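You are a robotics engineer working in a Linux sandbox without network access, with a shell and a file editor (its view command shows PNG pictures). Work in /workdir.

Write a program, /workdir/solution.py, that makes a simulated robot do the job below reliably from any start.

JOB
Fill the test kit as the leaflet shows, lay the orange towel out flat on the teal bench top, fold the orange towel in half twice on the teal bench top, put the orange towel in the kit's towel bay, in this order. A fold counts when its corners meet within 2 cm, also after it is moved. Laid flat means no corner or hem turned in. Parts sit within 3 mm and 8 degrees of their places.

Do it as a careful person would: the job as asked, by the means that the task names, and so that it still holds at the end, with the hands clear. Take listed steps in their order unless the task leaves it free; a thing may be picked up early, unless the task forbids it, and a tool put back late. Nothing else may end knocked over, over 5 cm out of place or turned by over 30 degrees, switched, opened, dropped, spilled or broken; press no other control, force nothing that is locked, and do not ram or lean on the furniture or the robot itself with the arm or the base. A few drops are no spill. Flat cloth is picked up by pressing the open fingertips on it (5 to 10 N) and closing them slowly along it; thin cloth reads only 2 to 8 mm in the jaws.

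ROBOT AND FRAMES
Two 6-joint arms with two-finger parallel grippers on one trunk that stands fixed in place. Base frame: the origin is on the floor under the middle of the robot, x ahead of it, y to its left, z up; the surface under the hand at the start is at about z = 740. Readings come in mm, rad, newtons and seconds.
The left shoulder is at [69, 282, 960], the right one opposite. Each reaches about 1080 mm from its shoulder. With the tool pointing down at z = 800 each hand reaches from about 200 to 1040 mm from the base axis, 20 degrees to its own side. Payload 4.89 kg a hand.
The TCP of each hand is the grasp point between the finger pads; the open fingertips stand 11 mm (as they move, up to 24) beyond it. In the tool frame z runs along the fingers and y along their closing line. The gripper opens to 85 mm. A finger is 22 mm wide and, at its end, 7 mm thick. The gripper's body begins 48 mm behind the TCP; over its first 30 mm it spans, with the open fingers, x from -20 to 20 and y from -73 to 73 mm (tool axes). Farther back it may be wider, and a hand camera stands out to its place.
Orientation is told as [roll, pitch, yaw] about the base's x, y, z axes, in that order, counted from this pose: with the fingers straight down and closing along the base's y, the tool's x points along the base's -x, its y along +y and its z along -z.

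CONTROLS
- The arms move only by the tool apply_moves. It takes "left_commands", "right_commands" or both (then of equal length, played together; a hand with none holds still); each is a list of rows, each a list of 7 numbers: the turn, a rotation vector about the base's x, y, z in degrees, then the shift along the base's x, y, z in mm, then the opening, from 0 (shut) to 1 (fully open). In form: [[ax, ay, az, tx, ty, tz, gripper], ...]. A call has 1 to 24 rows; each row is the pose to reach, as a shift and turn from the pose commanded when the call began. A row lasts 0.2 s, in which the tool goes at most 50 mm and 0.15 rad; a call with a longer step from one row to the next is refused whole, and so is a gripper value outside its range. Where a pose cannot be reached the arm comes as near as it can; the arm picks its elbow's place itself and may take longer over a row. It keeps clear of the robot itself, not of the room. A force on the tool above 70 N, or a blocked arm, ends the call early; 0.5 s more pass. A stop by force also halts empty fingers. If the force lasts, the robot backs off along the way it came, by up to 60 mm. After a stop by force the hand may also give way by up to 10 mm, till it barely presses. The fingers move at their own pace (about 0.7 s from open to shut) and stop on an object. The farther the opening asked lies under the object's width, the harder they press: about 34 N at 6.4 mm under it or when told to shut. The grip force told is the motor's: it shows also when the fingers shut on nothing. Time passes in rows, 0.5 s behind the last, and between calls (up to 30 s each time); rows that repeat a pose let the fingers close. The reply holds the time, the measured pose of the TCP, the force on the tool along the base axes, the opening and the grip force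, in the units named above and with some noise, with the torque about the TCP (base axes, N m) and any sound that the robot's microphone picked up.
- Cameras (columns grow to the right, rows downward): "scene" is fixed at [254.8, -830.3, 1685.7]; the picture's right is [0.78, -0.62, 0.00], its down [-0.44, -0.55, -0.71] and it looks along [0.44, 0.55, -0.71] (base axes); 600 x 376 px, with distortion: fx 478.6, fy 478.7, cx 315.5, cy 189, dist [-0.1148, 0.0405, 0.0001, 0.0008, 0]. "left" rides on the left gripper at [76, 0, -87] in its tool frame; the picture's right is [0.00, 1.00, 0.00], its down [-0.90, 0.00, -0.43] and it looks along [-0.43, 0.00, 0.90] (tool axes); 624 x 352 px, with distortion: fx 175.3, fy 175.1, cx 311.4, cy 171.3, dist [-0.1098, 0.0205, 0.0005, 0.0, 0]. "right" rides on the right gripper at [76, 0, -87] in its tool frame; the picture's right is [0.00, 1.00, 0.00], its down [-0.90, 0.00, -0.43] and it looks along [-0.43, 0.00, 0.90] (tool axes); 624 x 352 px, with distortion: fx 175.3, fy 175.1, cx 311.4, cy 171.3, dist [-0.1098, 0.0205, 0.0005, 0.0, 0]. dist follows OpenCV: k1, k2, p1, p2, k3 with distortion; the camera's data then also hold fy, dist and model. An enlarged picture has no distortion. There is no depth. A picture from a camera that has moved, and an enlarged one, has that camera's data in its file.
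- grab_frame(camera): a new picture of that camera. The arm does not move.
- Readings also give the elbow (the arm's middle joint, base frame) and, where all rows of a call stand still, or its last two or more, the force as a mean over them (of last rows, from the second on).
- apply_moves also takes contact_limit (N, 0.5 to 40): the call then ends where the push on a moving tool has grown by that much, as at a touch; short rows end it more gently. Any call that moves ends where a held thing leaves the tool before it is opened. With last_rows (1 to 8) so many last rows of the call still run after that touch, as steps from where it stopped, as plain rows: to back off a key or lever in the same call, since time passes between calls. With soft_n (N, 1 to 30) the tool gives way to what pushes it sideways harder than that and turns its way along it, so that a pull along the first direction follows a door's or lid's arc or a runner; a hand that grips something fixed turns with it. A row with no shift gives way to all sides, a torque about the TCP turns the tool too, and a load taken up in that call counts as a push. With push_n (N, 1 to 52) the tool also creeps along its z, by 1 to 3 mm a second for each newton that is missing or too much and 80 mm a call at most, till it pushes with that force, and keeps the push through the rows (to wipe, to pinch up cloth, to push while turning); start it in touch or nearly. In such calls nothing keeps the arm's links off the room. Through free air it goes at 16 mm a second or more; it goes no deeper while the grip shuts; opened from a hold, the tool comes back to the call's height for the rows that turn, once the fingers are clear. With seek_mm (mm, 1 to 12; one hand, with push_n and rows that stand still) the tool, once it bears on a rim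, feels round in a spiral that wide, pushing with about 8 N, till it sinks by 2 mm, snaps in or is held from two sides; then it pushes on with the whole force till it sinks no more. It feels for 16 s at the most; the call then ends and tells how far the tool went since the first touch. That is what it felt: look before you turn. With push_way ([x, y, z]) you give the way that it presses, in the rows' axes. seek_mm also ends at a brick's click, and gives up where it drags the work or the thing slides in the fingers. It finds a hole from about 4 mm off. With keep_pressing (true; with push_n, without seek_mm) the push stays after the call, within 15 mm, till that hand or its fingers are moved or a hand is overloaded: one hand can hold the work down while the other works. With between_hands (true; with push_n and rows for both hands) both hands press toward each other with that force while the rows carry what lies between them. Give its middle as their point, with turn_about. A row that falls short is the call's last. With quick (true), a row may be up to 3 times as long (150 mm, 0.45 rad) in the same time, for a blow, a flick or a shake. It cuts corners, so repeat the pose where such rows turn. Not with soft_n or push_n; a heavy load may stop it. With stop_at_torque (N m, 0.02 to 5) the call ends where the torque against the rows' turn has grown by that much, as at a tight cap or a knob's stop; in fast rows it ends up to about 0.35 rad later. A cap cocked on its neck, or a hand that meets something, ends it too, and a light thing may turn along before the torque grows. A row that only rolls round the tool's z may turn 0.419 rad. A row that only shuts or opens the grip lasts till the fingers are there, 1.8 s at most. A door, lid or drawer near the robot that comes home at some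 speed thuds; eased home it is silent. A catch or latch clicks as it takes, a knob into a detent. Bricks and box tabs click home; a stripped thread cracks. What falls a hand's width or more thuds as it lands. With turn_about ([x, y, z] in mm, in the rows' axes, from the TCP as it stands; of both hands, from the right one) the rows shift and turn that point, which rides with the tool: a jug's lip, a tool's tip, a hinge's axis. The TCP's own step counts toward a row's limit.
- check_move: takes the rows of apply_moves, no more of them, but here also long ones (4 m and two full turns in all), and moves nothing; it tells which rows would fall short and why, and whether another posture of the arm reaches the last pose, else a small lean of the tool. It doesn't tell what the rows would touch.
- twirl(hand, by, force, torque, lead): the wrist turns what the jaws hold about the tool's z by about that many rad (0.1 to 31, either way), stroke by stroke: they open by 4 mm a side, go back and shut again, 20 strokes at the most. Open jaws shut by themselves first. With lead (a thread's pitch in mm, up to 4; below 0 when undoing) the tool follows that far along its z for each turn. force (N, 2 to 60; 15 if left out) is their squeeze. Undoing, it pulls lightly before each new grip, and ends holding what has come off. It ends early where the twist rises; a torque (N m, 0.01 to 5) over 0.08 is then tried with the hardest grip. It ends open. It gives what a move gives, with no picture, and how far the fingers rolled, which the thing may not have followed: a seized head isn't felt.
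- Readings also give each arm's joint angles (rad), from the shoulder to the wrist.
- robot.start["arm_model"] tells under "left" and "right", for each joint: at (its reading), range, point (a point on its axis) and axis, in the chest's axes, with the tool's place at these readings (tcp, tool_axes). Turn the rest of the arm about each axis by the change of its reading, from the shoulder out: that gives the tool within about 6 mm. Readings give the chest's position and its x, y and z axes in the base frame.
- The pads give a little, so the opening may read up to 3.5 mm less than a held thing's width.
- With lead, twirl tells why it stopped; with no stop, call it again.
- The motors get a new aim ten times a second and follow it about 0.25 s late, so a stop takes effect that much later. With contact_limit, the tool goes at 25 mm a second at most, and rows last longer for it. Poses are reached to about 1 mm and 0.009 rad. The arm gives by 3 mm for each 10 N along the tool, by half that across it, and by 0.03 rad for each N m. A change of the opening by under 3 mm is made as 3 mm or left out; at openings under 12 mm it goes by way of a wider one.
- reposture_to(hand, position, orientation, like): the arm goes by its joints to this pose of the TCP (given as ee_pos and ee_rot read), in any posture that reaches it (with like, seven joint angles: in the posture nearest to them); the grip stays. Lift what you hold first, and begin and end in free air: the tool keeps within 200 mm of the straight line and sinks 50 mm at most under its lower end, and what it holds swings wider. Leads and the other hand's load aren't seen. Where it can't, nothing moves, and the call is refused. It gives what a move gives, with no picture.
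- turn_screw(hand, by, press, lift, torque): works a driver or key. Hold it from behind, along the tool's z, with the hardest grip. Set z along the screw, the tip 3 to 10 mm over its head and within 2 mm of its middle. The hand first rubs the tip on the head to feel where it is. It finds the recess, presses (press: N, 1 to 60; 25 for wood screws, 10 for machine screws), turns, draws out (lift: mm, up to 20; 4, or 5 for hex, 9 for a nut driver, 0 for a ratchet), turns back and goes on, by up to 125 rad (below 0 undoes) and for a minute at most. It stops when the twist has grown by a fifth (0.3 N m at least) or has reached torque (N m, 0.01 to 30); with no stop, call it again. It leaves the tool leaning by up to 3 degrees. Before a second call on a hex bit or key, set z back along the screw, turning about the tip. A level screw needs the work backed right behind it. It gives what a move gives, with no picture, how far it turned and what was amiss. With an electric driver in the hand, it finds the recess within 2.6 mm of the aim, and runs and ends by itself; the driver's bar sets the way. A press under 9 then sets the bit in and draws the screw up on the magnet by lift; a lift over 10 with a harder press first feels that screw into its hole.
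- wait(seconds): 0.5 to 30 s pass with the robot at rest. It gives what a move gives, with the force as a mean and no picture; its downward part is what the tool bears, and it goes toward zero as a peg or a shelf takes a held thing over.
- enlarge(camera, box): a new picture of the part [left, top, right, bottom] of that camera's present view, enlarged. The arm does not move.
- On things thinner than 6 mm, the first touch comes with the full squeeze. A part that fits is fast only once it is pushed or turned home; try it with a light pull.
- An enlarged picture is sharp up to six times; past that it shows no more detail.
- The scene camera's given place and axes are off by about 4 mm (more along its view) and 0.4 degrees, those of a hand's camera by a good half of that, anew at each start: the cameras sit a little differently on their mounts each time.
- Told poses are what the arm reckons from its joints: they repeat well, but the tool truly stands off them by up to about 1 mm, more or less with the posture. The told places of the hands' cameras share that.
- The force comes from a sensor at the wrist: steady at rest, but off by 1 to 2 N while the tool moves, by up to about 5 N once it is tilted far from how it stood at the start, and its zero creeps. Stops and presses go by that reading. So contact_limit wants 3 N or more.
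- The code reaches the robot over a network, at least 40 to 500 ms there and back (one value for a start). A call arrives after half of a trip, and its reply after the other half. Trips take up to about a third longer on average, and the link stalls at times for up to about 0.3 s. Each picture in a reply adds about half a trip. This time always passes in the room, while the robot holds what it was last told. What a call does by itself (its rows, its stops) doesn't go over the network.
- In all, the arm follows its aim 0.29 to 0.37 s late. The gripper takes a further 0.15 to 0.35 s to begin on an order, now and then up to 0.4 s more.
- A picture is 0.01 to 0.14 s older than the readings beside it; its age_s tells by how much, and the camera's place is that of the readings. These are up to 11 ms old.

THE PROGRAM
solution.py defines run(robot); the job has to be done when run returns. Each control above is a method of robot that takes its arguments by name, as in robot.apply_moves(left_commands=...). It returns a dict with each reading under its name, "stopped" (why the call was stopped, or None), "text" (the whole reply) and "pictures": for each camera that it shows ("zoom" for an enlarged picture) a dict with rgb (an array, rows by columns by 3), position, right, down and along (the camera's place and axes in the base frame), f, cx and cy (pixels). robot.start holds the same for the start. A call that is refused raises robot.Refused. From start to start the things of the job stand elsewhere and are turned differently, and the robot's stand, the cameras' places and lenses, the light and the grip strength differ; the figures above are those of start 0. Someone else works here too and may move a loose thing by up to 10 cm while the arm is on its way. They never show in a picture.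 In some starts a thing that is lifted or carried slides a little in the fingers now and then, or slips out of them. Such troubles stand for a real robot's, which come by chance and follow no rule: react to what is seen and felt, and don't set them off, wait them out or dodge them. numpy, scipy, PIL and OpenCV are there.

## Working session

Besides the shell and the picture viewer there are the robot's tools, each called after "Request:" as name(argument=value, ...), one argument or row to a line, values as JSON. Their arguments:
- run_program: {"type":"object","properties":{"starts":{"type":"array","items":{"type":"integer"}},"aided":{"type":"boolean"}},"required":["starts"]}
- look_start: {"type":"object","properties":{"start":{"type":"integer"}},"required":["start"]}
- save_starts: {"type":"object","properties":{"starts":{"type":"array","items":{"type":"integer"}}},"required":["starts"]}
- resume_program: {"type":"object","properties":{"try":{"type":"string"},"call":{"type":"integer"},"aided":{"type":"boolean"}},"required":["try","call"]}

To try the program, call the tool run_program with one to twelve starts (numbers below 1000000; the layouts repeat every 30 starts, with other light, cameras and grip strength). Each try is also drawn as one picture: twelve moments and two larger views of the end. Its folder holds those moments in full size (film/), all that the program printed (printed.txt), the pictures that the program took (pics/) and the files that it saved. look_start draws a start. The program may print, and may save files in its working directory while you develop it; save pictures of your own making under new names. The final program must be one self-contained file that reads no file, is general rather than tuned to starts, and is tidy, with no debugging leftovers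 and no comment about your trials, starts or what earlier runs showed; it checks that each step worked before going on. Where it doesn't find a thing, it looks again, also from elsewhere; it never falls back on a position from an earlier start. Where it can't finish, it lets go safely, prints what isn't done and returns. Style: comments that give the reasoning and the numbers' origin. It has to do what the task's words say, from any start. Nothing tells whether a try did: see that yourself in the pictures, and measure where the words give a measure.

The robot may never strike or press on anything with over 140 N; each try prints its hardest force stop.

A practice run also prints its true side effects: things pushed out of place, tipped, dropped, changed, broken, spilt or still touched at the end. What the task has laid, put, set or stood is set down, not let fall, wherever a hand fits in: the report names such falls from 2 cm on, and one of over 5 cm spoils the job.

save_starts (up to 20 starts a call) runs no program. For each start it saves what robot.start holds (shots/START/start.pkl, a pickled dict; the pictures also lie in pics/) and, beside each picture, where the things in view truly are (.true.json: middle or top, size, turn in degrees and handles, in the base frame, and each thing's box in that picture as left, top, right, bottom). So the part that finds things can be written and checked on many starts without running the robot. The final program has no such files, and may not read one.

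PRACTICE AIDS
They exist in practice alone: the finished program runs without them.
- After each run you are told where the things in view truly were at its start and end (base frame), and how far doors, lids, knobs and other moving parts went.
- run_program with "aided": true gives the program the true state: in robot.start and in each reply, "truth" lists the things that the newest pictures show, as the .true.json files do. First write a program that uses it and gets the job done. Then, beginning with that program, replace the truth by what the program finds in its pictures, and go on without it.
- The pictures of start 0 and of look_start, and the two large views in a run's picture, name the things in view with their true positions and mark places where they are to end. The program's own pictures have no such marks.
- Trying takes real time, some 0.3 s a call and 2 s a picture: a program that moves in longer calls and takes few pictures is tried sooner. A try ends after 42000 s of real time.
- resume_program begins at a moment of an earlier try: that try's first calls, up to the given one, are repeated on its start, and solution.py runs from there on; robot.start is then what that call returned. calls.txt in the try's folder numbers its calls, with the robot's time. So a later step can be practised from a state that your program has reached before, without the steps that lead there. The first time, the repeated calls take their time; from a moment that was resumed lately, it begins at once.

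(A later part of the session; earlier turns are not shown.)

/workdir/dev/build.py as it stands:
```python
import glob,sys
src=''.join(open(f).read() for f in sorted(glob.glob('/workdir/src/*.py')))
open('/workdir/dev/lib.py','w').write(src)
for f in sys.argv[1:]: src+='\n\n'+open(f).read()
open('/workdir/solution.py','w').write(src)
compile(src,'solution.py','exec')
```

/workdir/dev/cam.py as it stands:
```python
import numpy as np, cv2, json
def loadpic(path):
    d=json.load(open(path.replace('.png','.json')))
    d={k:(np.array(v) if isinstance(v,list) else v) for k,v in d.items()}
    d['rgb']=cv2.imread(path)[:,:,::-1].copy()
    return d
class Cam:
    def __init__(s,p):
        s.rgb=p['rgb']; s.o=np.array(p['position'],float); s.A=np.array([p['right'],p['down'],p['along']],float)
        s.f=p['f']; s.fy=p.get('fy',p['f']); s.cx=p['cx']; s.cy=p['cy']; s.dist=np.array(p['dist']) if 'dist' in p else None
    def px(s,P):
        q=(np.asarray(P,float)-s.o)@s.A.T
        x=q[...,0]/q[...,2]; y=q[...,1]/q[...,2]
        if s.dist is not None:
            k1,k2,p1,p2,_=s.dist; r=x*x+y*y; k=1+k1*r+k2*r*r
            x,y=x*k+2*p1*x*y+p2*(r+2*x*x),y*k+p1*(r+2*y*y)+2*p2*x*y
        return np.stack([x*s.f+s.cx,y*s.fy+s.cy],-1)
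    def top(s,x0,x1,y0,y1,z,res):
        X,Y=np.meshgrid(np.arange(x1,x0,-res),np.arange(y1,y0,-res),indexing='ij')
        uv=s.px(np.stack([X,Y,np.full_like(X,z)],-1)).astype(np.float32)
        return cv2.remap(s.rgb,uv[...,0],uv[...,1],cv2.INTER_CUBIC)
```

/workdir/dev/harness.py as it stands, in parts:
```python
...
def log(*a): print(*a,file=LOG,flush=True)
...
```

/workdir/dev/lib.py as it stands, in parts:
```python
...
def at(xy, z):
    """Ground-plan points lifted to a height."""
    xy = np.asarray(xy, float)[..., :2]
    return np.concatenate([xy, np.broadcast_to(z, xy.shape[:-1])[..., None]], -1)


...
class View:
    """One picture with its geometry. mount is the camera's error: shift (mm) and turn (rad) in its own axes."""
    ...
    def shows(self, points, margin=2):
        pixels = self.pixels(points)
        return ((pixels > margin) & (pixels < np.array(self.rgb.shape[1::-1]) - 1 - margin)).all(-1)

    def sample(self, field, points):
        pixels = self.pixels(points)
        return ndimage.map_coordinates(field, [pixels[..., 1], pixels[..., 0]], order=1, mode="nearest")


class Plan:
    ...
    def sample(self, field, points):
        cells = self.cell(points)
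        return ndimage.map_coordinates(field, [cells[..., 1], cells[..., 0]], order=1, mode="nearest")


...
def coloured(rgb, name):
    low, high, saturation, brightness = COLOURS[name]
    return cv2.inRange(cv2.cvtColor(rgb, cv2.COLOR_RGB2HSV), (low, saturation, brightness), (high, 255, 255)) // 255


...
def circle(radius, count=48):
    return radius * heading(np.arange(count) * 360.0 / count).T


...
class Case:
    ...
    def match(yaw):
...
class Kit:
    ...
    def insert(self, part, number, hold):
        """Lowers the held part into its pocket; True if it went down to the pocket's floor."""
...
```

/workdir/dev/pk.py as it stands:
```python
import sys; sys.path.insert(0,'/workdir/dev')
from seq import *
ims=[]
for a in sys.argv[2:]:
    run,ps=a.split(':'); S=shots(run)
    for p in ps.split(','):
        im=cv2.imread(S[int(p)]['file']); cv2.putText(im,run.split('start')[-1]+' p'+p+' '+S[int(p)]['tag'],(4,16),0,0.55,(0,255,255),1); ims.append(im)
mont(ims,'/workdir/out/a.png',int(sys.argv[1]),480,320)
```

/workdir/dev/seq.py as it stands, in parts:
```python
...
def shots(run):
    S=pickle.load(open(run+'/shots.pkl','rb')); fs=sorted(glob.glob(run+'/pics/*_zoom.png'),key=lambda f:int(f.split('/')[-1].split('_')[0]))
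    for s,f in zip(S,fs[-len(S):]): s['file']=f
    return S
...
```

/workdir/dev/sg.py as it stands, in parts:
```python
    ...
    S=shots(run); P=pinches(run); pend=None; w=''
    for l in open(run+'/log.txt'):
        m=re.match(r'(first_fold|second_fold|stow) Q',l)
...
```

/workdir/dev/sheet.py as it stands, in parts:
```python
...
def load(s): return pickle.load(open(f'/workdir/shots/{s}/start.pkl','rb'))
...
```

View /workdir/out/a.png

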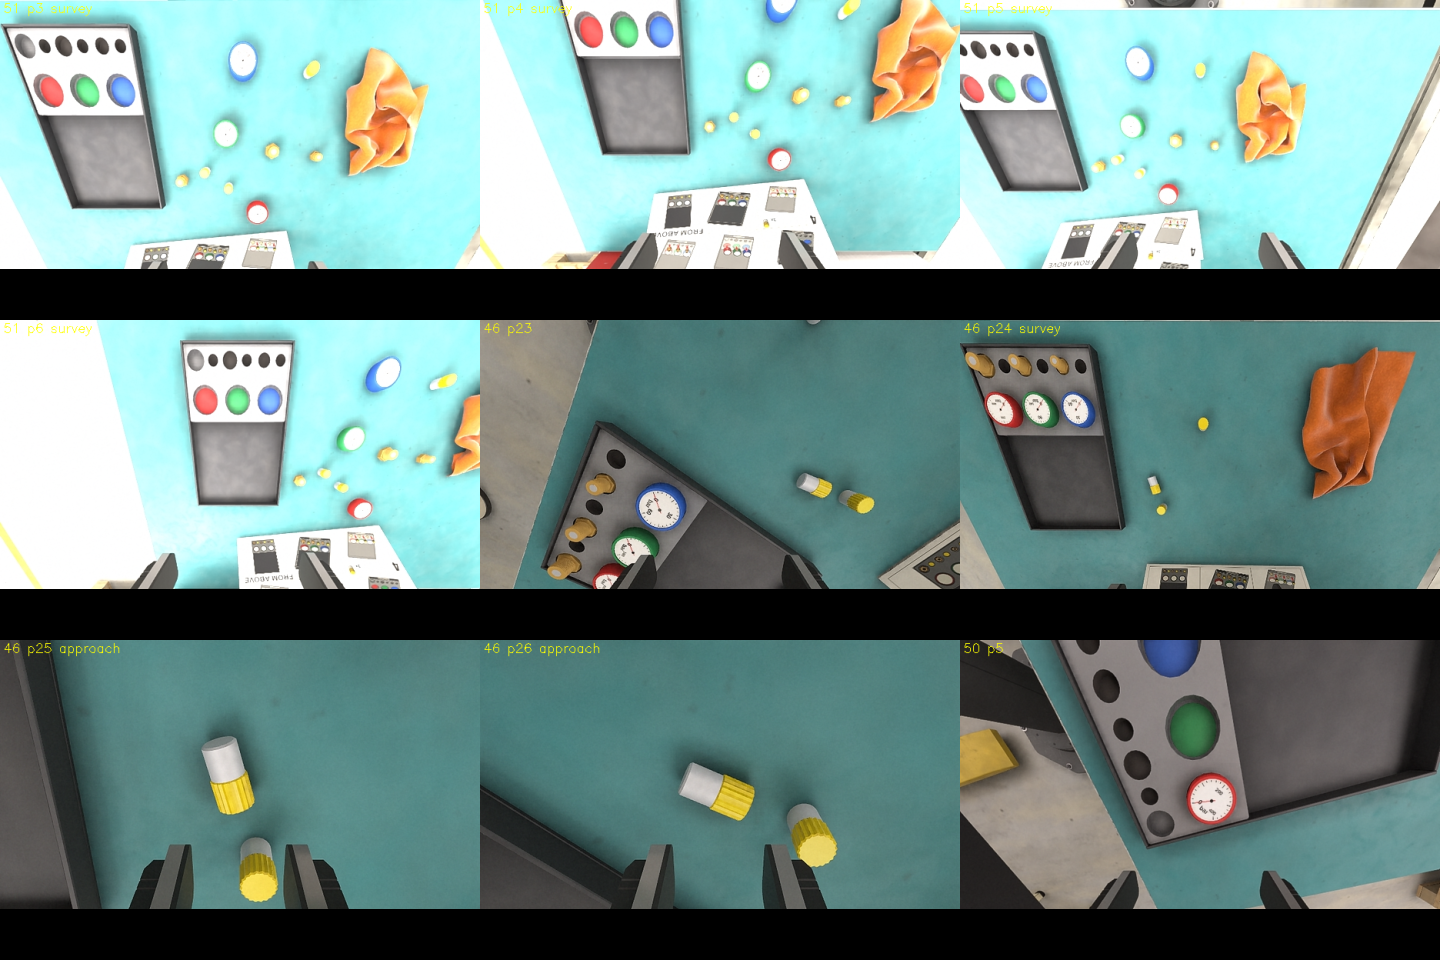

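```bash
cd /workdir && cat > dev/expo.py <<'E'
import sys,glob; sys.path.insert(0,'/workdir/dev')
from seq import *
seen=set()
for run in sorted(glob.glob('runs/0*_start*')):
    st=int(run.split('start')[-1])
    if st in seen: continue
    out=[]
    for cam in ('right','left','scene'):
        fs=sorted(glob.glob(run+f'/pics/000_{cam}.png'))
        if not fs: continue
        im=cv2.imread(fs[0])[...,::-1].copy(); m=coloured(im,'teal')>0
        out.append(f"{cam[0]} {np.median(im[m],axis=0).astype(int).tolist() if m.sum()>500 else None}")
    if out: seen.add(st); print(st,*out)
E
python3 dev/expo.py; ls runs/018_start51/pics | head -20
```

```text
1 r [80, 125, 121] l [61, 103, 100] s [79, 120, 116]
7 r [85, 146, 148] l [90, 152, 158] s [89, 151, 151]
10 r [84, 138, 136] l [84, 141, 137] s [94, 143, 138]
11 r [82, 135, 138] l [75, 124, 125] s [66, 108, 107]
3 r [107, 175, 173] l [81, 131, 127] s [95, 155, 150]
8 r [76, 125, 123] l [108, 180, 178] s [84, 133, 133]
12 r [94, 149, 144] l [74, 119, 115] s [73, 115, 112]
13 r [104, 155, 147] l [92, 141, 134] s [102, 158, 152]
15 r [82, 128, 126] l [82, 133, 132] s [79, 126, 127]
16 r [70, 113, 110] l [82, 136, 132] s [71, 119, 119]
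18 r [77, 124, 121] l [72, 122, 120] s [77, 107, 95]
23 r [99, 150, 143] l [96, 155, 152] s [89, 141, 141]
24 r [98, 157, 160] l [69, 112, 116] s [86, 136, 137]
26 r [80, 126, 124] l [73, 116, 113] s [54, 81, 75]
27 r [64, 111, 117] l [70, 119, 125] s [58, 103, 109]
9 r [78, 128, 126] l [73, 125, 124] s [59, 101, 104]
0 r [78, 121, 114] l [77, 119, 111] s [67, 102, 96]
2 r [81, 129, 124] l [82, 129, 121] s [71, 113, 107]
4 r [78, 132, 135] l [79, 138, 143] s [68, 115, 116]
5 r [89, 147, 145] l [88, 141, 134] s [88, 140, 133]
6 r [79, 132, 136] l [64, 112, 117] s [70, 117, 122]
14 r [79, 125, 121] l [64, 122, 124] s [70, 117, 116]
17 r [78, 125, 119] l [75, 128, 125] s [71, 110, 103]
19 r [75, 126, 129] l [63, 113, 122] s [53, 89, 91]
20 r [91, 151, 151] l [84, 137, 133] s [70, 119, 118]
21 r [83, 136, 136] l [56, 96, 96] s [71, 120, 119]
22 r [96, 147, 139] l [79, 136, 137] s [90, 138, 129]
30 r [76, 132, 131] l [73, 127, 128] s [76, 125, 122]
31 r [77, 124, 123] l [80, 128, 122] s [76, 133, 137]
32 r [73, 116, 117] l [58, 98, 101] s [70, 112, 113]
33 r [80, 135, 133] l [71, 126, 129] s [75, 122, 123]
34 r [85, 132, 126] l [75, 124, 122] s [73, 118, 117]
35 r [87, 132, 122] l [93, 148, 143] s [77, 128, 128]
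36 r [70, 116, 115] l [64, 100, 90] s [73, 116, 111]
37 r [82, 131, 132] l [73, 115, 115] s [68, 108, 106]
38 r [87, 138, 137] l [64, 109, 112] s [69, 107, 109]
39 r [76, 128, 131] l [81, 143, 149] s [75, 123, 126]
40 r [81, 134, 135] l [88, 143, 141] s [74, 120, 117]
41 r [66, 110, 111] l [77, 127, 126] s [67, 110, 111]
42 r [84, 139, 139] l [80, 131, 129] s [75, 122, 123]
43 r [78, 125, 121] l [71, 114, 113] s [81, 129, 129]
44 r [87, 143, 141] l [83, 136, 133] s [83, 129, 126]
45 r [94, 149, 144] l [87, 141, 135] s [82, 126, 125]
46 r [85, 133, 130] l [80, 137, 140] s [72, 120, 122]
47 r [78, 129, 127] l [86, 138, 133] s [65, 111, 111]
48 r [85, 135, 134] l [78, 124, 120] s [81, 128, 129]
49 r [90, 136, 124] l [83, 128, 117] s [78, 129, 121]
50 r [87, 134, 133] l [78, 125, 123] s [74, 116, 113]
51 r [176, 255, 255] l [89, 146, 144] s [116, 184, 185]
52 r [84, 133, 132] l [75, 119, 114] s [72, 117, 115]
53 r [101, 159, 151] l [102, 165, 159] s [88, 141, 132]
000_left.json
000_left.png
000_right.json
000_right.png
000_scene.json
000_scene.png
003_zoom.json
003_zoom.png
007_zoom.json
007_zoom.png
009_zoom.json
009_zoom.png
012_zoom.json
012_zoom.png
014_zoom.json
014_zoom.png
017_zoom.json
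017_zoom.png
019_zoom.json
019_zoom.png
```

```bash
cd /workdir && for f in runs/01[2378]_start*/log.txt; do awk -v F=$f '/^observe/{exit} /left the tool|held thing|slid/{print F, prev2; print F, prev; print F, $0; print ""} {prev2=prev; prev=$0}' $f; done | cut -c1-260 | sed 's#runs/##; s#/log.txt##'
```

```text
012_start9 take -> 37.25
012_start9 aim_at_pocket ('red', [690.8, -104.1], np.float64(182.0)) 0 -46.0 37.25 
012_start9   #16 t22.9 r84 n11 R[659.4, -220.4, 830.2] F[0.0, 0.0, 0.3] w32.8 stopped in row 5 (right hand): the held thing left the tool; the commanded pose is now the measured one 

013_start13 take -> 43.08
013_start13 aim_at_pocket ('medium', [459.9, -4.8], 14) 4 16.0 43.08 
013_start13   #69 t105.8 r413 n11 R[432.7, -214.6, 836.1] F[-0.1, 0.6, -0.6] w0.0 stopped in row 7 (right hand): the held thing left the tool; the commanded pose is now the measured one 

013_start20 take -> 42.91
013_start20 aim_at_pocket ('large', [565.6, 121.8], 42) 3 -64.0 42.91 
013_start20   #63 t120.9 r507 n14 R[527.3, -37.4, 836.4] F[-0.6, 0.0, 0.4] w0.0 stopped in row 6 (right hand): the held thing left the tool; the commanded pose is now the measured one 

017_start30 take -> 37.25
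017_start30 aim_at_pocket ('blue', [508.4, 45.2], np.float64(102.0)) 2 74.0 37.25 
017_start30   #49 t68.8 r227 n8 R[506.9, -53.8, 830.2] F[-0.2, 0.4, -0.2] w35.7 stopped in row 5 (right hand): the held thing left the tool; the commanded pose is now the measured one 

017_start30 take -> 37.25
017_start30 aim_at_pocket ('blue', [499.3, 82.2], np.float64(72.0)) 2 62.0 37.25 
017_start30   #59 t83.8 r270 n10 R[514.5, -164.0, 830.4] F[0.3, 0.1, -0.1] w16.8 stopped in row 9 (right hand): the held thing left the tool; the commanded pose is now the measured one 

017_start37 take -> 47.05
017_start37 aim_at_pocket ('coupling', [721.5, 29.1], None) 8 -50.0 47.05 
017_start37   #112 t167.0 r582 n10 R[615.2, -71.3, 840.2] F[1.7, -1.1, 1.0] w0.0 stopped in row 6 (right hand): the held thing left the tool; the commanded pose is now the measured one 

018_start46 take -> 47.05
018_start46 aim_at_pocket ('coupling', [615.1, -172.7], None) 6 -54.0 47.05 
018_start46   #88 t147.3 r564 n10 R[543.5, -294.1, 840.3] F[0.9, -0.5, -0.6] w0.0 stopped in row 6 (right hand): the held thing left the tool; the commanded pose is now the measured one 

018_start48 take -> 42.91
018_start48 aim_at_pocket ('large', [657.5, 47.4], 12) 3 -30.0 42.91 
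018_start48   #54 t120.9 r544 n15 R[628.2, -17.8, 834.9] F[0.5, 0.3, -0.4] w0.0 stopped in row 4 (right hand): the held thing left the tool; the commanded pose is now the measured one 

018_start50 take -> 37.25
018_start50 aim_at_pocket ('red', [580.6, -116.7], np.float64(310.0)) 0 -120.0 37.25 
018_start50   #16 t24.7 r95 n23 R[465.8, -394.6, 830.4] F[0.3, 0.6, 0.0] w28.1 stopped in row 22 (right hand): the held thing left the tool; the commanded pose is now the measured one 
```

```bash
cd /workdir && sed -n 1,75p runs/018_start42/log.txt | cut -c1-150 | sed 's/\[\[.*//' 
```

```text
variant 0 fold 50.0
  #1 t2.5 r9 n8 L[479.3, 469.6, 1080.2] F[0.0, -0.7, 0.2] w85.1  
calibrate 
  #2 t4.6 r17 n6 R[539.6, -249.9, 1129.3] F[0.3, 0.0, 0.0] w85.1  
  #3 pic0 right 
  #4 t8.0 r31 n8 R[456.3, -444.9, 874.3] F[0.6, 0.0, 0.4] w85.1  
  #5 t9.4 r37 n2 R[456.2, -444.9, 874.2] F[0.3, -0.1, 0.2] w85.1  
  #6 pic1 right 
  #7 t12.6 r51 n9 R[456.3, -444.8, 874.2] F[0.6, 0.2, 0.3] w85.1  
  #8 pic2 right 
approach red 
survey red 
  #9 t16.7 r66 n12 R[636.7, -155.2, 1130.2] F[0.3, 0.0, 0.2] w85.1  
  #10 pic3 right 
  #11 t19.8 r78 n7 R[556.4, -190.9, 845.5] F[0.2, 0.1, 0.3] w63.8  
  #12 pic4 right 
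approach -> ('red', [555.8, -189.7], np.float64(218.0))
take ('red', [555.8, -189.7], np.float64(218.0)) 0.0 
  #13 t21.6 r86 n1 R[555.5, -189.8, 799.4] F[0.1, -0.4, 0.3] w64.2  
  #14 t23.4 r92 n1 contact_limit=5 R[555.2, -189.7, 777.7] F[0.2, 0.3, 0.8] w63.8  
  #15 t25.8 r103 n1 R[555.1, -189.7, 777.7] F[-0.2, -0.2, 1.0] w51.7  
take -> 37.25
aim_at_pocket ('red', [555.8, -189.7], np.float64(218.0)) 0 -84.0 37.25 
  #16 t29.4 r121 n13 R[492.4, -578.3, 830.7] F[0.2, 0.6, -1.5] w51.7  
  #17 pic5 right 
aim_at_pocket -> True
insert ('red', [555.8, -189.7], np.float64(218.0)) 0 37.25 
  #18 t31.5 r133 n3 R[486.7, -513.5, 808.0] F[0.1, -0.1, -1.0] w51.7  
  #19 t33.4 r142 n6 contact_limit=4 R[486.9, -513.6, 798.7] F[0.4, 0.1, -1.3] w51.7 stopped in row 5 (right hand): the force on the tool changed by as
  #20 t51.9 r252 n3 push_n=6 seek_mm=4 R[487.2, -512.8, 786.3] F[-3.3, -2.1, 6.8] w51.3  
insert -> True
  #21 t53.9 r262 n1 R[487.3, -512.9, 786.3] F[0.0, -0.2, 0.0] w59.7  
  #22 t55.3 r266 n2 R[486.5, -512.3, 849.5] F[0.5, -0.4, -0.1] w59.7  
is_seated red 0 
  #23 pic6 right 
is_seated -> True
approach green 
  #24 t59.3 r280 n8 R[645.3, -206.0, 843.2] F[-0.2, 0.1, 0.2] w65.0  
  #25 pic7 right 
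approach -> ('green', [645.8, -204.6], np.float64(176.0))
take ('green', [645.8, -204.6], np.float64(176.0)) -50.0 
  #26 t61.0 r288 n1 R[645.8, -204.8, 797.5] F[-0.1, 0.4, 0.3] w65.0  
  #27 t63.7 r296 n1 contact_limit=5 R[645.3, -203.8, 775.6] F[0.3, 0.2, 0.4] w65.0  
  #28 t66.2 r306 n1 R[645.4, -203.7, 775.7] F[-0.3, -0.7, 4.1] w52.1  
take -> 37.25
aim_at_pocket ('green', [645.8, -204.6], np.float64(176.0)) 1 -92.0 37.25 
  #29 t69.1 r321 n10 R[484.1, -509.2, 828.4] F[0.5, -0.1, -0.8] w52.1  
  #30 pic8 right 
aim_at_pocket -> True
insert ('green', [645.8, -204.6], np.float64(176.0)) 1 37.25 
  #31 t71.3 r333 n3 R[487.8, -445.9, 805.9] F[0.0, -0.2, -0.9] w52.1  
  #32 t73.7 r345 n6 contact_limit=4 R[488.1, -446.4, 787.7] F[0.4, 0.1, 0.0] w52.1 stopped in row 6 (right hand): the force on the tool changed by as 
insert -> True
  #33 t75.9 r352 n1 R[488.1, -446.4, 787.7] F[0.4, 0.3, 0.6] w59.3  
  #34 t77.3 r356 n2 R[488.0, -446.2, 852.6] F[0.4, 0.0, 0.3] w59.3  
is_seated green 1 
  #35 pic9 right 
is_seated -> True
approach blue 
  #36 t81.3 r371 n8 R[579.3, -105.1, 845.2] F[0.0, 0.3, 0.7] w63.8  
  #37 pic10 right 
approach -> ('blue', [579.4, -103.9], np.float64(146.0))
take ('blue', [579.4, -103.9], np.float64(146.0)) -50.0 
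  #38 t83.9 r380 n1 R[579.6, -103.5, 799.5] F[0.2, 0.1, 0.6] w63.8  
  #39 t85.8 r386 n1 contact_limit=5 R[579.4, -104.1, 776.9] F[-0.1, 0.4, 0.4] w63.8  
  #40 t88.0 r395 n1 R[579.3, -104.1, 777.1] F[0.1, -0.2, 0.6] w51.7  
take -> 37.25
aim_at_pocket ('blue', [579.4, -103.9], np.float64(146.0)) 2 -62.0 37.25 
  #41 t91.0 r408 n10 R[519.9, -436.3, 830.5] F[0.8, -0.1, -0.8] w51.7  
  #42 pic11 right 
aim_at_pocket -> True
insert ('blue', [579.4, -103.9], np.float64(146.0)) 2 37.25 
  #43 t93.1 r420 n3 R[488.9, -378.7, 807.5] F[0.6, -0.3, -0.8] w51.7  
  #44 t95.5 r432 n6 contact_limit=4 R[490.0, -378.8, 788.9] F[0.7, 0.2, 0.4] w51.7 stopped in row 6 (right hand): the force on the tool changed by as 
insert -> True
```

```bash
cd /workdir && grep -n "pic\|left the tool" runs/017_start30/log.txt | sed -n 10,24p | cut -c1-60; grep -n "pic\|left the tool" runs/013_start13/log.txt | sed -n 16,26p | cut -c1-60;  grep -n "pic\|left the tool" runs/013_start20/log.txt | sed -n 13,22p | cut -c1-60; python3 - <<'E'
import pickle
S=pickle.load(open('/workdir/runs/017_start30/shots.pkl','rb'))
for i in (11,12,13,14,15,16):
    print(i,[t for t in S[i]['truth'] if 'blue' in t['name']])
E
```

```text
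50:  #33 pic9 right [[600, 275, 741], [654, 211, 745], [460,
59:  #38 pic10 right [[600, 275, 741], [654, 211, 745], [460
68:  #43 pic11 right [[600, 275, 741], [654, 211, 745], [460
72:  #45 pic12 right [[600, 275, 741], [654, 211, 745], [460
80:  #49 t68.8 r227 n8 R[506.9, -53.8, 830.2] F[-0.2, 0.4, -
83:  #51 pic13 right [[600, 275, 741], [654, 211, 745], [460
87:  #53 pic14 right [[600, 275, 741], [654, 211, 745], [460
89:  #55 pic15 right [[600, 275, 741], [654, 211, 745], [460
97:  #59 t83.8 r270 n10 R[514.5, -164.0, 830.4] F[0.3, 0.1, 
100:  #61 pic16 right [[600, 275, 741], [654, 211, 745], [46
104:  #63 pic17 right [[600, 275, 741], [654, 211, 745], [46
106:  #65 pic18 right [[600, 275, 741], [654, 211, 745], [46
108:  #67 pic19 right [[600, 275, 741], [654, 211, 745], [46
110:  #69 pic20 right [[600, 275, 741], [654, 211, 745], [46
114:  #71 pic21 right [[600, 275, 741], [654, 211, 745], [46
101:  #59 pic15 right [[534, 209, 741], [609, 166, 750], [42
105:  #61 pic16 right [[534, 209, 741], [609, 166, 750], [42
108:  #63 pic17 right [[534, 209, 741], [609, 166, 750], [42
110:  #65 pic18 right [[534, 209, 741], [609, 166, 750], [42
118:  #69 t105.8 r413 n11 R[432.7, -214.6, 836.1] F[-0.1, 0.
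121:  #71 pic19 right [[534, 209, 741], [609, 166, 750], [42
125:  #73 pic20 right [[534, 209, 741], [609, 166, 750], [42
127:  #75 pic21 right [[534, 209, 741], [609, 166, 750], [42
129:  #77 pic22 right [[534, 209, 741], [609, 166, 750], [42
131:  #79 pic23 right [[534, 209, 741], [609, 166, 750], [42
133:  #81 pic24 right [[534, 209, 741], [609, 166, 750], [42
74:  #47 pic12 right [[602, 316, 741], [641, 255, 772], [460
83:  #52 pic13 right [[602, 316, 741], [641, 255, 772], [460
92:  #57 pic14 right [[602, 316, 741], [641, 255, 772], [460
96:  #59 pic15 right [[602, 316, 741], [641, 255, 772], [460
104:  #63 t120.9 r507 n14 R[527.3, -37.4, 836.4] F[-0.6, 0.0
107:  #65 pic16 right [[602, 316, 741], [641, 255, 772], [46
111:  #67 pic17 right [[602, 316, 741], [641, 255, 772], [46
113:  #69 pic18 right [[602, 316, 741], [641, 255, 772], [46
115:  #71 pic19 right [[602, 316, 741], [641, 255, 772], [46
117:  #73 pic20 right [[602, 316, 741], [641, 255, 772], [46
11 [{'name': 'blue test gauge', 'centre': [508.0, 45.0, 755.0], 'size': [52.0, 52.0, 30.0], 'yaw': -125.0, 'tilt': 0, 'foot_top_z': [740.0, 770.0]}]
12 [{'name': 'blue test gauge', 'centre': [508.0, 45.0, 755.0], 'size': [52.0, 52.0, 30.0], 'yaw': -125.0, 'tilt': 0, 'foot_top_z': [740.0, 770.0]}]
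13 [{'name': 'blue test gauge', 'centre': [499.0, 82.0, 755.0], 'size': [52.0, 52.0, 30.0], 'yaw': -155.0, 'tilt': 0, 'foot_top_z': [740.0, 770.0]}]
14 [{'name': 'blue test gauge', 'centre': [499.0, 82.0, 755.0], 'size': [52.0, 52.0, 30.0], 'yaw': -155.0, 'tilt': 0, 'foot_top_z': [740.0, 770.0]}]
15 [{'name': 'blue test gauge', 'centre': [499.0, 82.0, 755.0], 'size': [52.0, 52.0, 30.0], 'yaw': -155.0, 'tilt': 0, 'foot_top_z': [740.0, 770.0]}]
16 [{'name': 'blue test gauge', 'centre': [557.0, -58.0, 766.0], 'size': [52.0, 52.0, 30.0], 'yaw': 58.0, 'tilt': 90, 'foot_top_z': [740.0, 792.0]}]
```

```bash
cd /workdir && python3 - <<'E'
import pickle,re
for run,name in (('012_start9','red'),('013_start13','medium'),('013_start20','large'),('017_start30','blue'),('017_start37','coupling'),('018_start46','coupling'),('018_start48','large'),('018_start50','red')):
    S=pickle.load(open(f'/workdir/runs/{run}/shots.pkl','rb'))
    L=open(f'/workdir/runs/{run}/log.txt').read().split('\n')
    for i,l in enumerate(L):
        if l.startswith('observe'): break
        if 'left the tool' in l:
            n=int(l.split()[0][1:]); k=[j for j,s in enumerate(S) if s['n']>n][0]
            before={t['name']:t for s in S[:k] for t in s['truth']}; after={t['name']:t for s in S[k:k+2] for t in s['truth']}
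            for nm,t in after.items():
                if name in nm and nm in before and abs(t['centre'][0]-before[nm]['centre'][0])+abs(t['centre'][1]-before[nm]['centre'][1])>3:
                    print(run,'pic',k,nm,'from',before[nm]['centre'],'hand',re.search(r'R\[.*?\]',l)[0],'to',t['centre'],t.get('tilt'),t.get('foot_top_z'))
E
python3 dev/pk.py 3 runs/017_start30:16,17 runs/013_start13:19,20,21 runs/013_start20:16,17,18,19
```

```text
012_start9 pic 5 red test gauge from [691.0, -105.0, 755.0] hand R[659.4, -220.4, 830.2] to [700.0, -76.0, 755.0] 0 [740.0, 770.0]
013_start13 pic 19 medium test adapter from [460.0, -4.0, 756.0] hand R[432.7, -214.6, 836.1] to [405.0, -91.0, 751.0] 97 [738.0, 765.0]
013_start20 pic 16 large test adapter from [566.0, 123.0, 756.0] hand R[527.3, -37.4, 836.4] to [579.0, 40.0, 753.0] 99 [737.0, 770.0]
017_start30 pic 13 blue test gauge from [508.0, 45.0, 755.0] hand R[506.9, -53.8, 830.2] to [499.0, 82.0, 755.0] 0 [740.0, 770.0]
017_start30 pic 16 blue test gauge from [499.0, 82.0, 755.0] hand R[514.5, -164.0, 830.4] to [557.0, -58.0, 766.0] 90 [740.0, 792.0]
018_start48 pic 14 large test adapter from [657.0, 47.0, 756.0] hand R[628.2, -17.8, 834.9] to [652.0, 40.0, 756.0] 0 [740.0, 772.0]
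018_start50 pic 5 red test gauge from [580.0, -116.0, 755.0] hand R[465.8, -394.6, 830.4] to [488.0, -363.0, 767.0] 0 [752.0, 782.0]
```

View /workdir/out/a.png

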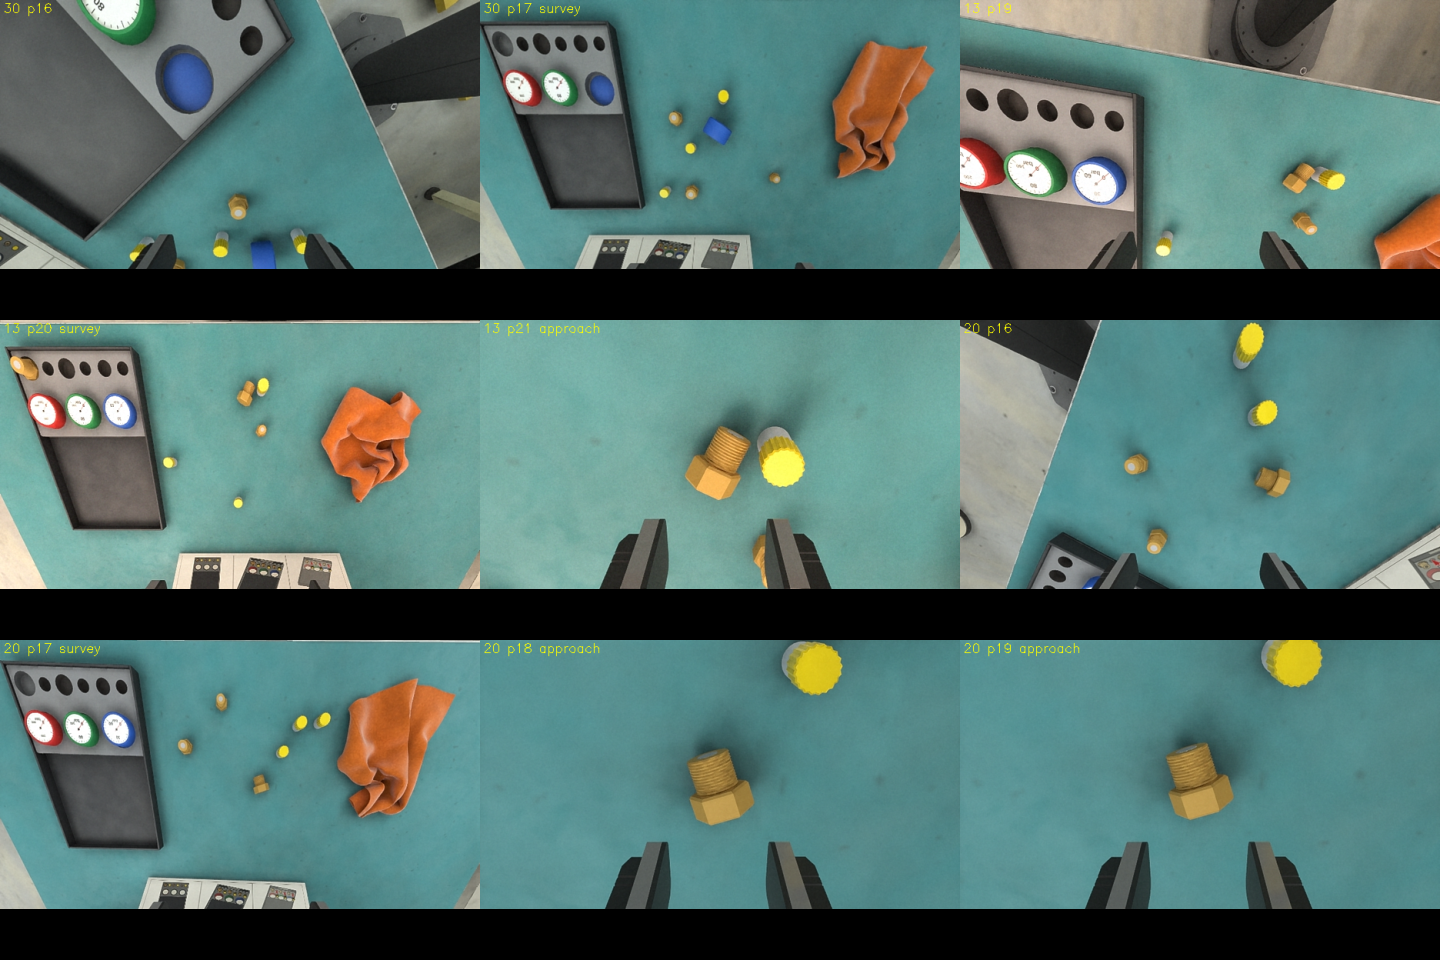

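```bash
cd /workdir && cat runs/01[2378]_start*/log.txt | grep -E "^(is_seated|insert|take|aim_at_pocket) ->" | sed 's/take -> [0-9.]*/take ok/' | sort | uniq -c; python3 - <<'E'
import glob,re,numpy as np,collections
res=collections.defaultdict(list); seeks=collections.Counter(); n=collections.Counter()
for f in sorted(glob.glob('/workdir/runs/01[2378]_start*/log.txt')):
    L=open(f).read().split('\n')
    for i,l in enumerate(L):
        m=re.match(r"insert \('(\w+)'.*\) (\d) ([\d.]+)",l)
        if m:
            j=i+1
            while not L[j].startswith('insert ->'): j+=1
            z=float(re.search(r'R\[.*?, .*?, (.*?)\]',L[j-1])[1]); d=z-float(m[3])-752
            sk='seek' in L[j-1]; seeks[m[1]]+=sk; n[m[1]]+=1; res[m[1]].append(d)
            k=j
            while not L[k].startswith('is_seated ->'): k+=1
            if d>2.5 or 'False' in L[j] or 'False' in L[k]: print(f.split('/')[-2],m[1],m[2],round(d,1),'seek' if sk else '',L[j],L[k])
for k,v in res.items(): print(k,n[k],'seeks',seeks[k],np.percentile(v,[0,5,50,95,100]).round(1))
E
grep -h -o "side effects.*\|pushed.*" runs/01[2378]_start*/printed.txt | head; ls runs/018_start42
```

```text
      9 aim_at_pocket -> False
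    392 aim_at_pocket -> True
      4 insert -> False
    388 insert -> True
      5 is_seated -> False
    387 is_seated -> True
    401 take ok
012_start0 red 0 3.8  insert -> True is_seated -> True
012_start10 coupling 8 -0.9 seek insert -> True is_seated -> False
012_start11 red 0 4.0  insert -> True is_seated -> True
012_start11 medium 4 3.0  insert -> True is_seated -> True
012_start4 large 3 9.1 seek insert -> False is_seated -> True
012_start8 large 3 6.7 seek insert -> False is_seated -> True
013_start14 coupling 6 0.2 seek insert -> True is_seated -> False
017_start33 coupling 6 0.2 seek insert -> True is_seated -> False
017_start34 large 3 12.9 seek insert -> False is_seated -> True
017_start34 coupling 6 4.2  insert -> True is_seated -> True
017_start34 coupling 8 -0.4 seek insert -> True is_seated -> False
018_start47 coupling 8 -0.1 seek insert -> True is_seated -> False
018_start48 green 1 5.1 seek insert -> False is_seated -> True
red 46 seeks 12 [-3.  -2.6  0.1  0.9  4. ]
green 46 seeks 12 [-2.2 -1.9 -0.   0.5  5.1]
blue 45 seeks 8 [-2.6 -1.9  0.1  0.8  1. ]
large 44 seeks 4 [-2.1 -0.8 -0.   5.9 12.9]
medium 43 seeks 1 [-0.6 -0.5  0.   1.8  3. ]
small 43 seeks 0 [-0.7 -0.4  0.   0.6  0.8]
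coupling 125 seeks 6 [-0.9 -0.5  0.1  0.8  4.2]
calls.txt
film
film.png
log.txt
pics
printed.txt
shots.pkl
solution.py
```

```bash
cd /workdir && python3 - <<'E'
import glob,re,pickle,numpy as np
out=[]
for run,num in (('012_start4',3),('012_start8',3),('017_start34',3),('012_start10',8),('013_start14',6),('017_start33',6),('017_start34',8),('018_start47',8)):
    L=open(f'/workdir/runs/{run}/log.txt').read().split('\n'); S=pickle.load(open(f'/workdir/runs/{run}/shots.pkl','rb'))
    i=[k for k,l in enumerate(L) if re.match(rf'is_seated \w+ {num}',l)][-1]
    p=int(re.search(r'pic(\d+)',L[i+1])[1]); out.append(f'runs/{run}:{p}')
    print(run,*[l[:95] for l in L[i-7:i-3]],sep='\n   ')
    print('   ',[(t['name'],t['centre'],t.get('tilt'),t.get('foot_top_z')) for t in S[p]['truth'] if ('large' in t['name'] if num==3 else 'coupl' in t['name'])])
open('/tmp/args','w').write(' '.join(out))
E
python3 dev/pk.py 4 $(cat /tmp/args)
```

```text
012_start4
   insert ('large', [665.5, -195.9], 12) 3 42.91 
     #54 t87.0 r340 n2 R[322.6, -426.9, 814.2] F[0.9, 0.0, -0.8] w22.0  
     #55 t88.7 r346 n6 contact_limit=4 R[321.5, -426.6, 804.0] F[0.6, 0.3, -0.5] w22.0  right hand
     #56 t101.6 r390 n3 push_n=6 seek_mm=4 R[321.6, -426.6, 804.0] F[0.6, 0.4, -0.9] w22.0  right 
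    [('large test adapter', [322.0, -426.0, 768.0], 0, [752.0, 784.0])]
012_start8
   insert ('large', [664.6, 105.2], 4) 3 42.91 
     #56 t117.1 r599 n2 R[470.3, -423.6, 813.6] F[-0.4, -0.2, -0.8] w22.1  
     #57 t119.0 r613 n6 contact_limit=4 R[470.7, -423.8, 802.2] F[-0.1, -0.3, 0.9] w22.1 stopped i
     #58 t136.7 r756 n3 push_n=6 seek_mm=4 R[470.9, -423.5, 801.6] F[-4.7, 3.4, 4.0] w22.1  
    [('large test adapter', [471.0, -424.0, 768.0], 0, [752.0, 784.0])]
017_start34
   insert ('large', [663.9, -195.7], 12) 3 42.91 
     #55 t99.9 r347 n2 R[318.9, -425.8, 814.3] F[0.1, -0.1, 0.1] w22.0  
     #56 t101.3 r351 n6 contact_limit=4 R[318.8, -426.0, 808.1] F[0.0, -0.3, -0.6] w22.0  right ha
     #57 t114.1 r396 n3 push_n=6 seek_mm=4 R[318.8, -426.0, 807.8] F[-0.2, -0.7, -0.6] w22.0  righ
    [('large test adapter', [319.0, -426.0, 768.0], 0, [752.0, 784.0])]
012_start10
   insert ('coupling', [479.0, -110.3], None) 8 47.05 
     #115 t180.3 r680 n2 R[471.9, -260.5, 817.9] F[0.5, 0.4, -0.1] w19.7  
     #116 t182.1 r687 n6 contact_limit=4 R[472.9, -260.9, 809.4] F[0.3, -0.1, -0.8] w19.7 stopped 
     #117 t201.1 r850 n3 push_n=6 seek_mm=4 R[475.1, -258.4, 798.1] F[-6.2, 4.2, 5.9] w19.2  
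    [('test coupling', [475.0, -258.0, 770.0], 0, [752.0, 788.0]), ('test coupling', [474.0, -323.0, 770.0], 0, [752.0, 788.0]), ('test coupling', [473.0, -390.0, 770.0], 0, [752.0, 788.0])]
013_start14
   insert ('coupling', [568.7, 85.5], None) 6 47.05 
     #103 t180.1 r779 n2 R[467.7, -346.9, 817.7] F[-0.2, -0.7, -0.7] w19.6  
     #104 t181.7 r785 n6 contact_limit=4 R[468.1, -346.5, 809.7] F[1.9, 0.9, -0.2] w19.6 stopped i
     #105 t201.8 r888 n3 push_n=6 seek_mm=4 R[464.0, -343.2, 799.2] F[-5.3, -5.2, 5.8] w19.6  
    [('test coupling', [660.0, 140.0, 758.0], 0, [740.0, 776.0]), ('test coupling', [464.0, -344.0, 770.0], 0, [752.0, 788.0]), ('test coupling', [478.0, 90.0, 758.0], 0, [740.0, 776.0])]
017_start33
   insert ('coupling', [797.0, -240.8], None) 6 47.05 
     #92 t159.4 r598 n2 R[472.4, -494.5, 817.5] F[0.4, -0.2, -1.2] w19.5  
     #93 t160.9 r607 n6 contact_limit=4 R[472.4, -493.9, 809.1] F[0.1, 2.1, -1.8] w19.5 stopped in
     #94 t176.3 r724 n3 push_n=6 seek_mm=4 R[464.0, -490.1, 799.3] F[0.0, -7.8, 3.5] w19.2  
    [('test coupling', [464.0, -491.0, 770.0], 0, [752.0, 788.0]), ('test coupling', [473.0, -30.0, 758.0], 0, [740.0, 776.0]), ('test coupling', [593.0, -27.0, 758.0], 0, [740.0, 776.0])]
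017_start34
   insert ('coupling', [661.2, -31.5], None) 8 47.05 
     #116 t195.9 r713 n2 R[324.1, -259.8, 817.8] F[0.9, -0.2, 1.4] w19.8  
     #117 t197.5 r720 n6 contact_limit=4 R[324.8, -259.5, 808.7] F[-0.3, 0.9, 0.7] w19.8 stopped i
     #118 t216.1 r876 n3 push_n=6 seek_mm=4 R[318.8, -264.1, 798.6] F[5.3, -2.4, 5.2] w19.8  
    [('test coupling', [320.0, -329.0, 770.0], 0, [752.0, 788.0]), ('test coupling', [320.0, -263.0, 770.0], 0, [752.0, 788.0]), ('test coupling', [318.0, -395.0, 770.0], 0, [752.0, 788.0])]
018_start47
   insert ('coupling', [552.9, 76.6], None) 8 47.05 
     #125 t189.6 r784 n2 R[470.7, -210.7, 818.1] F[-0.5, -0.2, 0.8] w19.7  
     #126 t191.2 r792 n6 contact_limit=4 R[472.0, -210.5, 809.2] F[0.2, 0.1, -0.2] w19.7 stopped i
     #127 t209.7 r923 n3 push_n=6 seek_mm=4 R[466.0, -210.7, 798.9] F[-2.1, -1.4, 7.3] w19.2  
    [('test coupling', [468.0, -341.0, 770.0], 0, [752.0, 788.0]), ('test coupling', [467.0, -210.0, 770.0], 0, [752.0, 788.0]), ('test coupling', [468.0, -275.0, 770.0], 0, [752.0, 788.0])]
```

View /workdir/out/a.png

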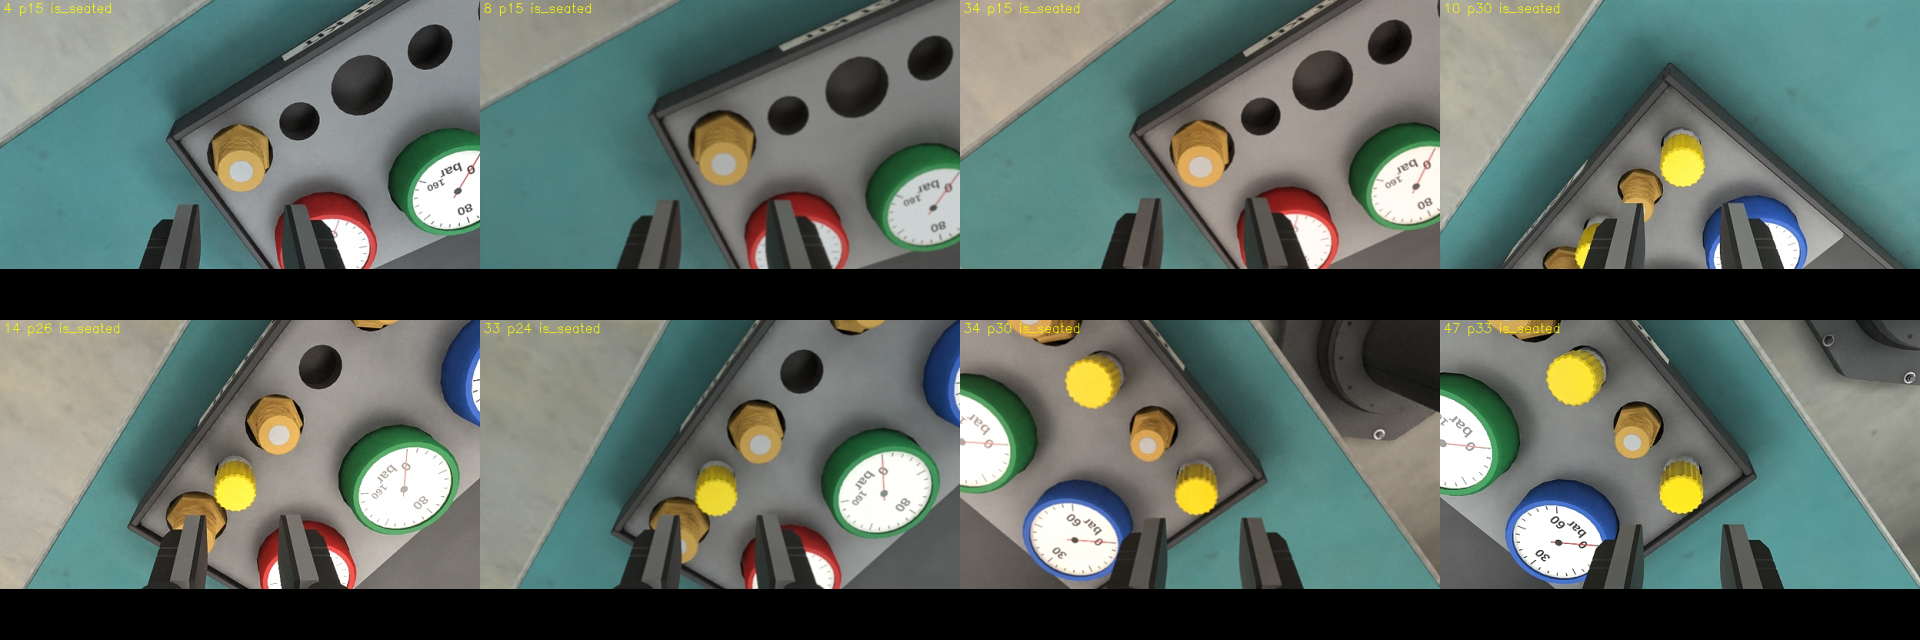

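```bash
cd /workdir && grep -h "out of reach" runs/01[2378]_start*/log.txt | cut -c1-10 | wc -l; for f in runs/01[2378]_start*/log.txt; do awk -v F=$f '/^observe/{exit} /^(aim_at|take |approach |survey|calib|insert )/{h=$0} /out of reach/{print substr(F,6,12), substr(h,1,60), $0}' $f; done | sed 's/right hand out of reach, approached as far as the arm can//; s/F\[[^]]*\]//' | cut -c1-290; grep -B9 "#56 t101.3" runs/017_start34/log.txt | grep aim_at
```

```text
28
012_start11/ insert ('medium', [332.7, -147.6], 14) 4 43.08    #67 t104.9 r498 n6 contact_limit=4 R[323.3, -409.5, 798.1]  w18.8  : row 6 (row 6: the arm would meet the robot's body; short by 6.0 mm and 0.0 rad)
012_start4/l insert ('large', [665.5, -195.9], 12) 3 42.91    #55 t88.7 r346 n6 contact_limit=4 R[321.5, -426.6, 804.0]  w22.0  : row 4 (row 4: the arm would meet the robot's body; short by 5.0 mm and 0.0 rad)
012_start4/l insert ('large', [665.5, -195.9], 12) 3 42.91    #56 t101.6 r390 n3 push_n=6 seek_mm=4 R[321.6, -426.6, 804.0]  w22.0  : row 1, 2, 3 (row 1: the arm would meet the robot's body; short by 0.0 mm and 0.0 rad)
012_start4/l insert ('coupling', [440.6, 16.9], None) 6 47.05    #92 t152.9 r576 n6 contact_limit=4 R[321.8, -392.7, 800.5]  w19.3  : row 6 (row 6: the arm would meet the robot's body; short by 4.0 mm and 0.0 rad)
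017_start34/ insert ('large', [663.9, -195.7], 12) 3 42.91    #56 t101.3 r351 n6 contact_limit=4 R[318.8, -426.0, 808.1]  w22.0  : row 3 (row 3: the arm would meet the robot's body; short by 5.0 mm and 0.0 rad)
017_start34/ insert ('large', [663.9, -195.7], 12) 3 42.91    #57 t114.1 r396 n3 push_n=6 seek_mm=4 R[318.8, -426.0, 807.8]  w22.0  : row 1, 2, 3 (row 1: the arm would meet the robot's body; short by 0.0 mm and 0.0 rad)
017_start34/ insert ('coupling', [438.6, 16.4], None) 6 47.05    #93 t164.6 r587 n6 contact_limit=4 R[319.9, -392.3, 803.3]  w19.4  : row 5 (row 5: the arm would meet the robot's body; short by 4.0 mm and 0.0 rad)
017_start41/ insert ('medium', [332.1, -148.1], 14) 4 43.08    #77 t125.2 r430 n6 contact_limit=4 R[325.7, -409.5, 797.3]  w18.8  : row 6 (row 6: the arm would meet the robot's body; short by 5.0 mm and 0.0 rad)
018_start50/ survey red    #25 t38.3 r139 n8 R[719.6, 161.3, 997.0]  w64.0  : row 4 (row 4: joint 3 at its end (1 is at the shoulder); short by 12.0 mm and 0.0 rad)
018_start50/ survey red    #33 t46.5 r169 n8 R[720.5, 162.4, 993.3]  w64.0  : row 4 (row 4: joint 3 at its end (1 is at the shoulder); short by 11.0 mm and 0.0 rad)
018_start51/ survey red    #13 t19.3 r67 n8 R[671.8, 123.9, 1128.7]  w85.2  : row 8 (row 8: joint 3 at its end (1 is at the shoulder); short by 44.0 mm and 0.0 rad)
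aim_at_pocket ('large', [663.9, -195.7], 12) 3 -34.0 42.91 
aim_at_pocket -> True
```

```bash
cd /workdir && python3 dev/build.py >/dev/null; cat > dev/t12.py <<'E'
import sys; sys.path.insert(0,'/workdir/dev')
from seq import *
ims=[]
for run,p in (('018_start51',3),('018_start51',4),('018_start42',3),('018_start53',3)):
    s=shots('runs/'+run)[p]; pic=loadpic(s['file']); v=View(pic,s['mount'])
    print(run,np.median(pic['rgb'][coloured(pic['rgb'],'teal')>0],axis=0))
    for t in s['truth']:
        if 'test' in t['name'] and 'kit' not in t['name'] and 'centre' in t:
            c=np.array(t['centre']); r={'gauge':24,'coupling':5}.get(t['name'].split()[-1],8)
            P=at(c[:2]+circle(r),t['foot_top_z'][1]-(8 if r==8 else 0))
            if v.shows(P).all():
                col=np.array([np.median(v.sample(v.rgb[...,k].astype(float),P)) for k in range(3)]).astype(np.uint8)
                print('  ',t['name'],col,cv2.cvtColor(col[None,None],cv2.COLOR_RGB2HSV)[0,0])
s=shots('runs/018_start51')[4]; im=cv2.imread(s['file']); a=cv2.resize(im[60:240,240:560],None,fx=3,fy=3,interpolation=cv2.INTER_CUBIC); cv2.imwrite('out/a.png',a)
E
python3 dev/t12.py
```

```text
018_start51 [170. 255. 254.]
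   blue test gauge [125 186 230] [103 116 230]
   green test gauge [146 235 182] [ 72  97 235]
   red test gauge [222 135 130] [  2 106 222]
   small test adapter [247 239 156] [ 27  94 247]
   test coupling [255 255 198] [ 30  57 255]
   medium test adapter [252 253 183] [ 30  71 253]
   test coupling [254 255 201] [ 31  54 255]
   large test adapter [254 253 167] [ 30  87 254]
   test coupling [255 255 141] [ 30 114 255]
018_start51 [161. 250. 248.]
   green test gauge [135 230 171] [ 71 105 230]
   red test gauge [211 125 121] [  1 109 211]
   small test adapter [252 237 170] [ 25  83 252]
   test coupling [254 255 153] [ 30 102 255]
   medium test adapter [254 253 174] [ 30  80 254]
   test coupling [254 254 169] [ 30  85 254]
   large test adapter [254 254 159] [ 30  95 254]
018_start42 [ 80. 135. 134.]
   blue test gauge [ 56  89 140] [108 153 140]
   green test gauge [ 70 124  91] [ 72 111 124]
   red test gauge [157  66  64] [  1 151 157]
   small test adapter [145 119  79] [ 18 116 145]
   test coupling [237 215  29] [ 27 224 237]
   medium test adapter [195 161  90] [ 20 137 195]
   test coupling [239 220  37] [ 27 216 239]
   large test adapter [203 169  96] [ 20 134 203]
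   test coupling [238 216  26] [ 27 227 238]
018_start53 [104. 165. 157.]
   blue test gauge [ 87 119 158] [106 115 158]
   green test gauge [107 161 123] [ 69  86 161]
   red test gauge [185 113 106] [  3 109 185]
   small test adapter [173 145  89] [ 20 124 173]
   test coupling [251 247 106] [ 29 147 251]
   medium test adapter [221 183 106] [ 20 133 221]
   test coupling [251 241  86] [ 28 168 251]
   large test adapter [223 180  94] [ 20 148 223]
   test coupling [252 250 117] [ 30 137 252]
```

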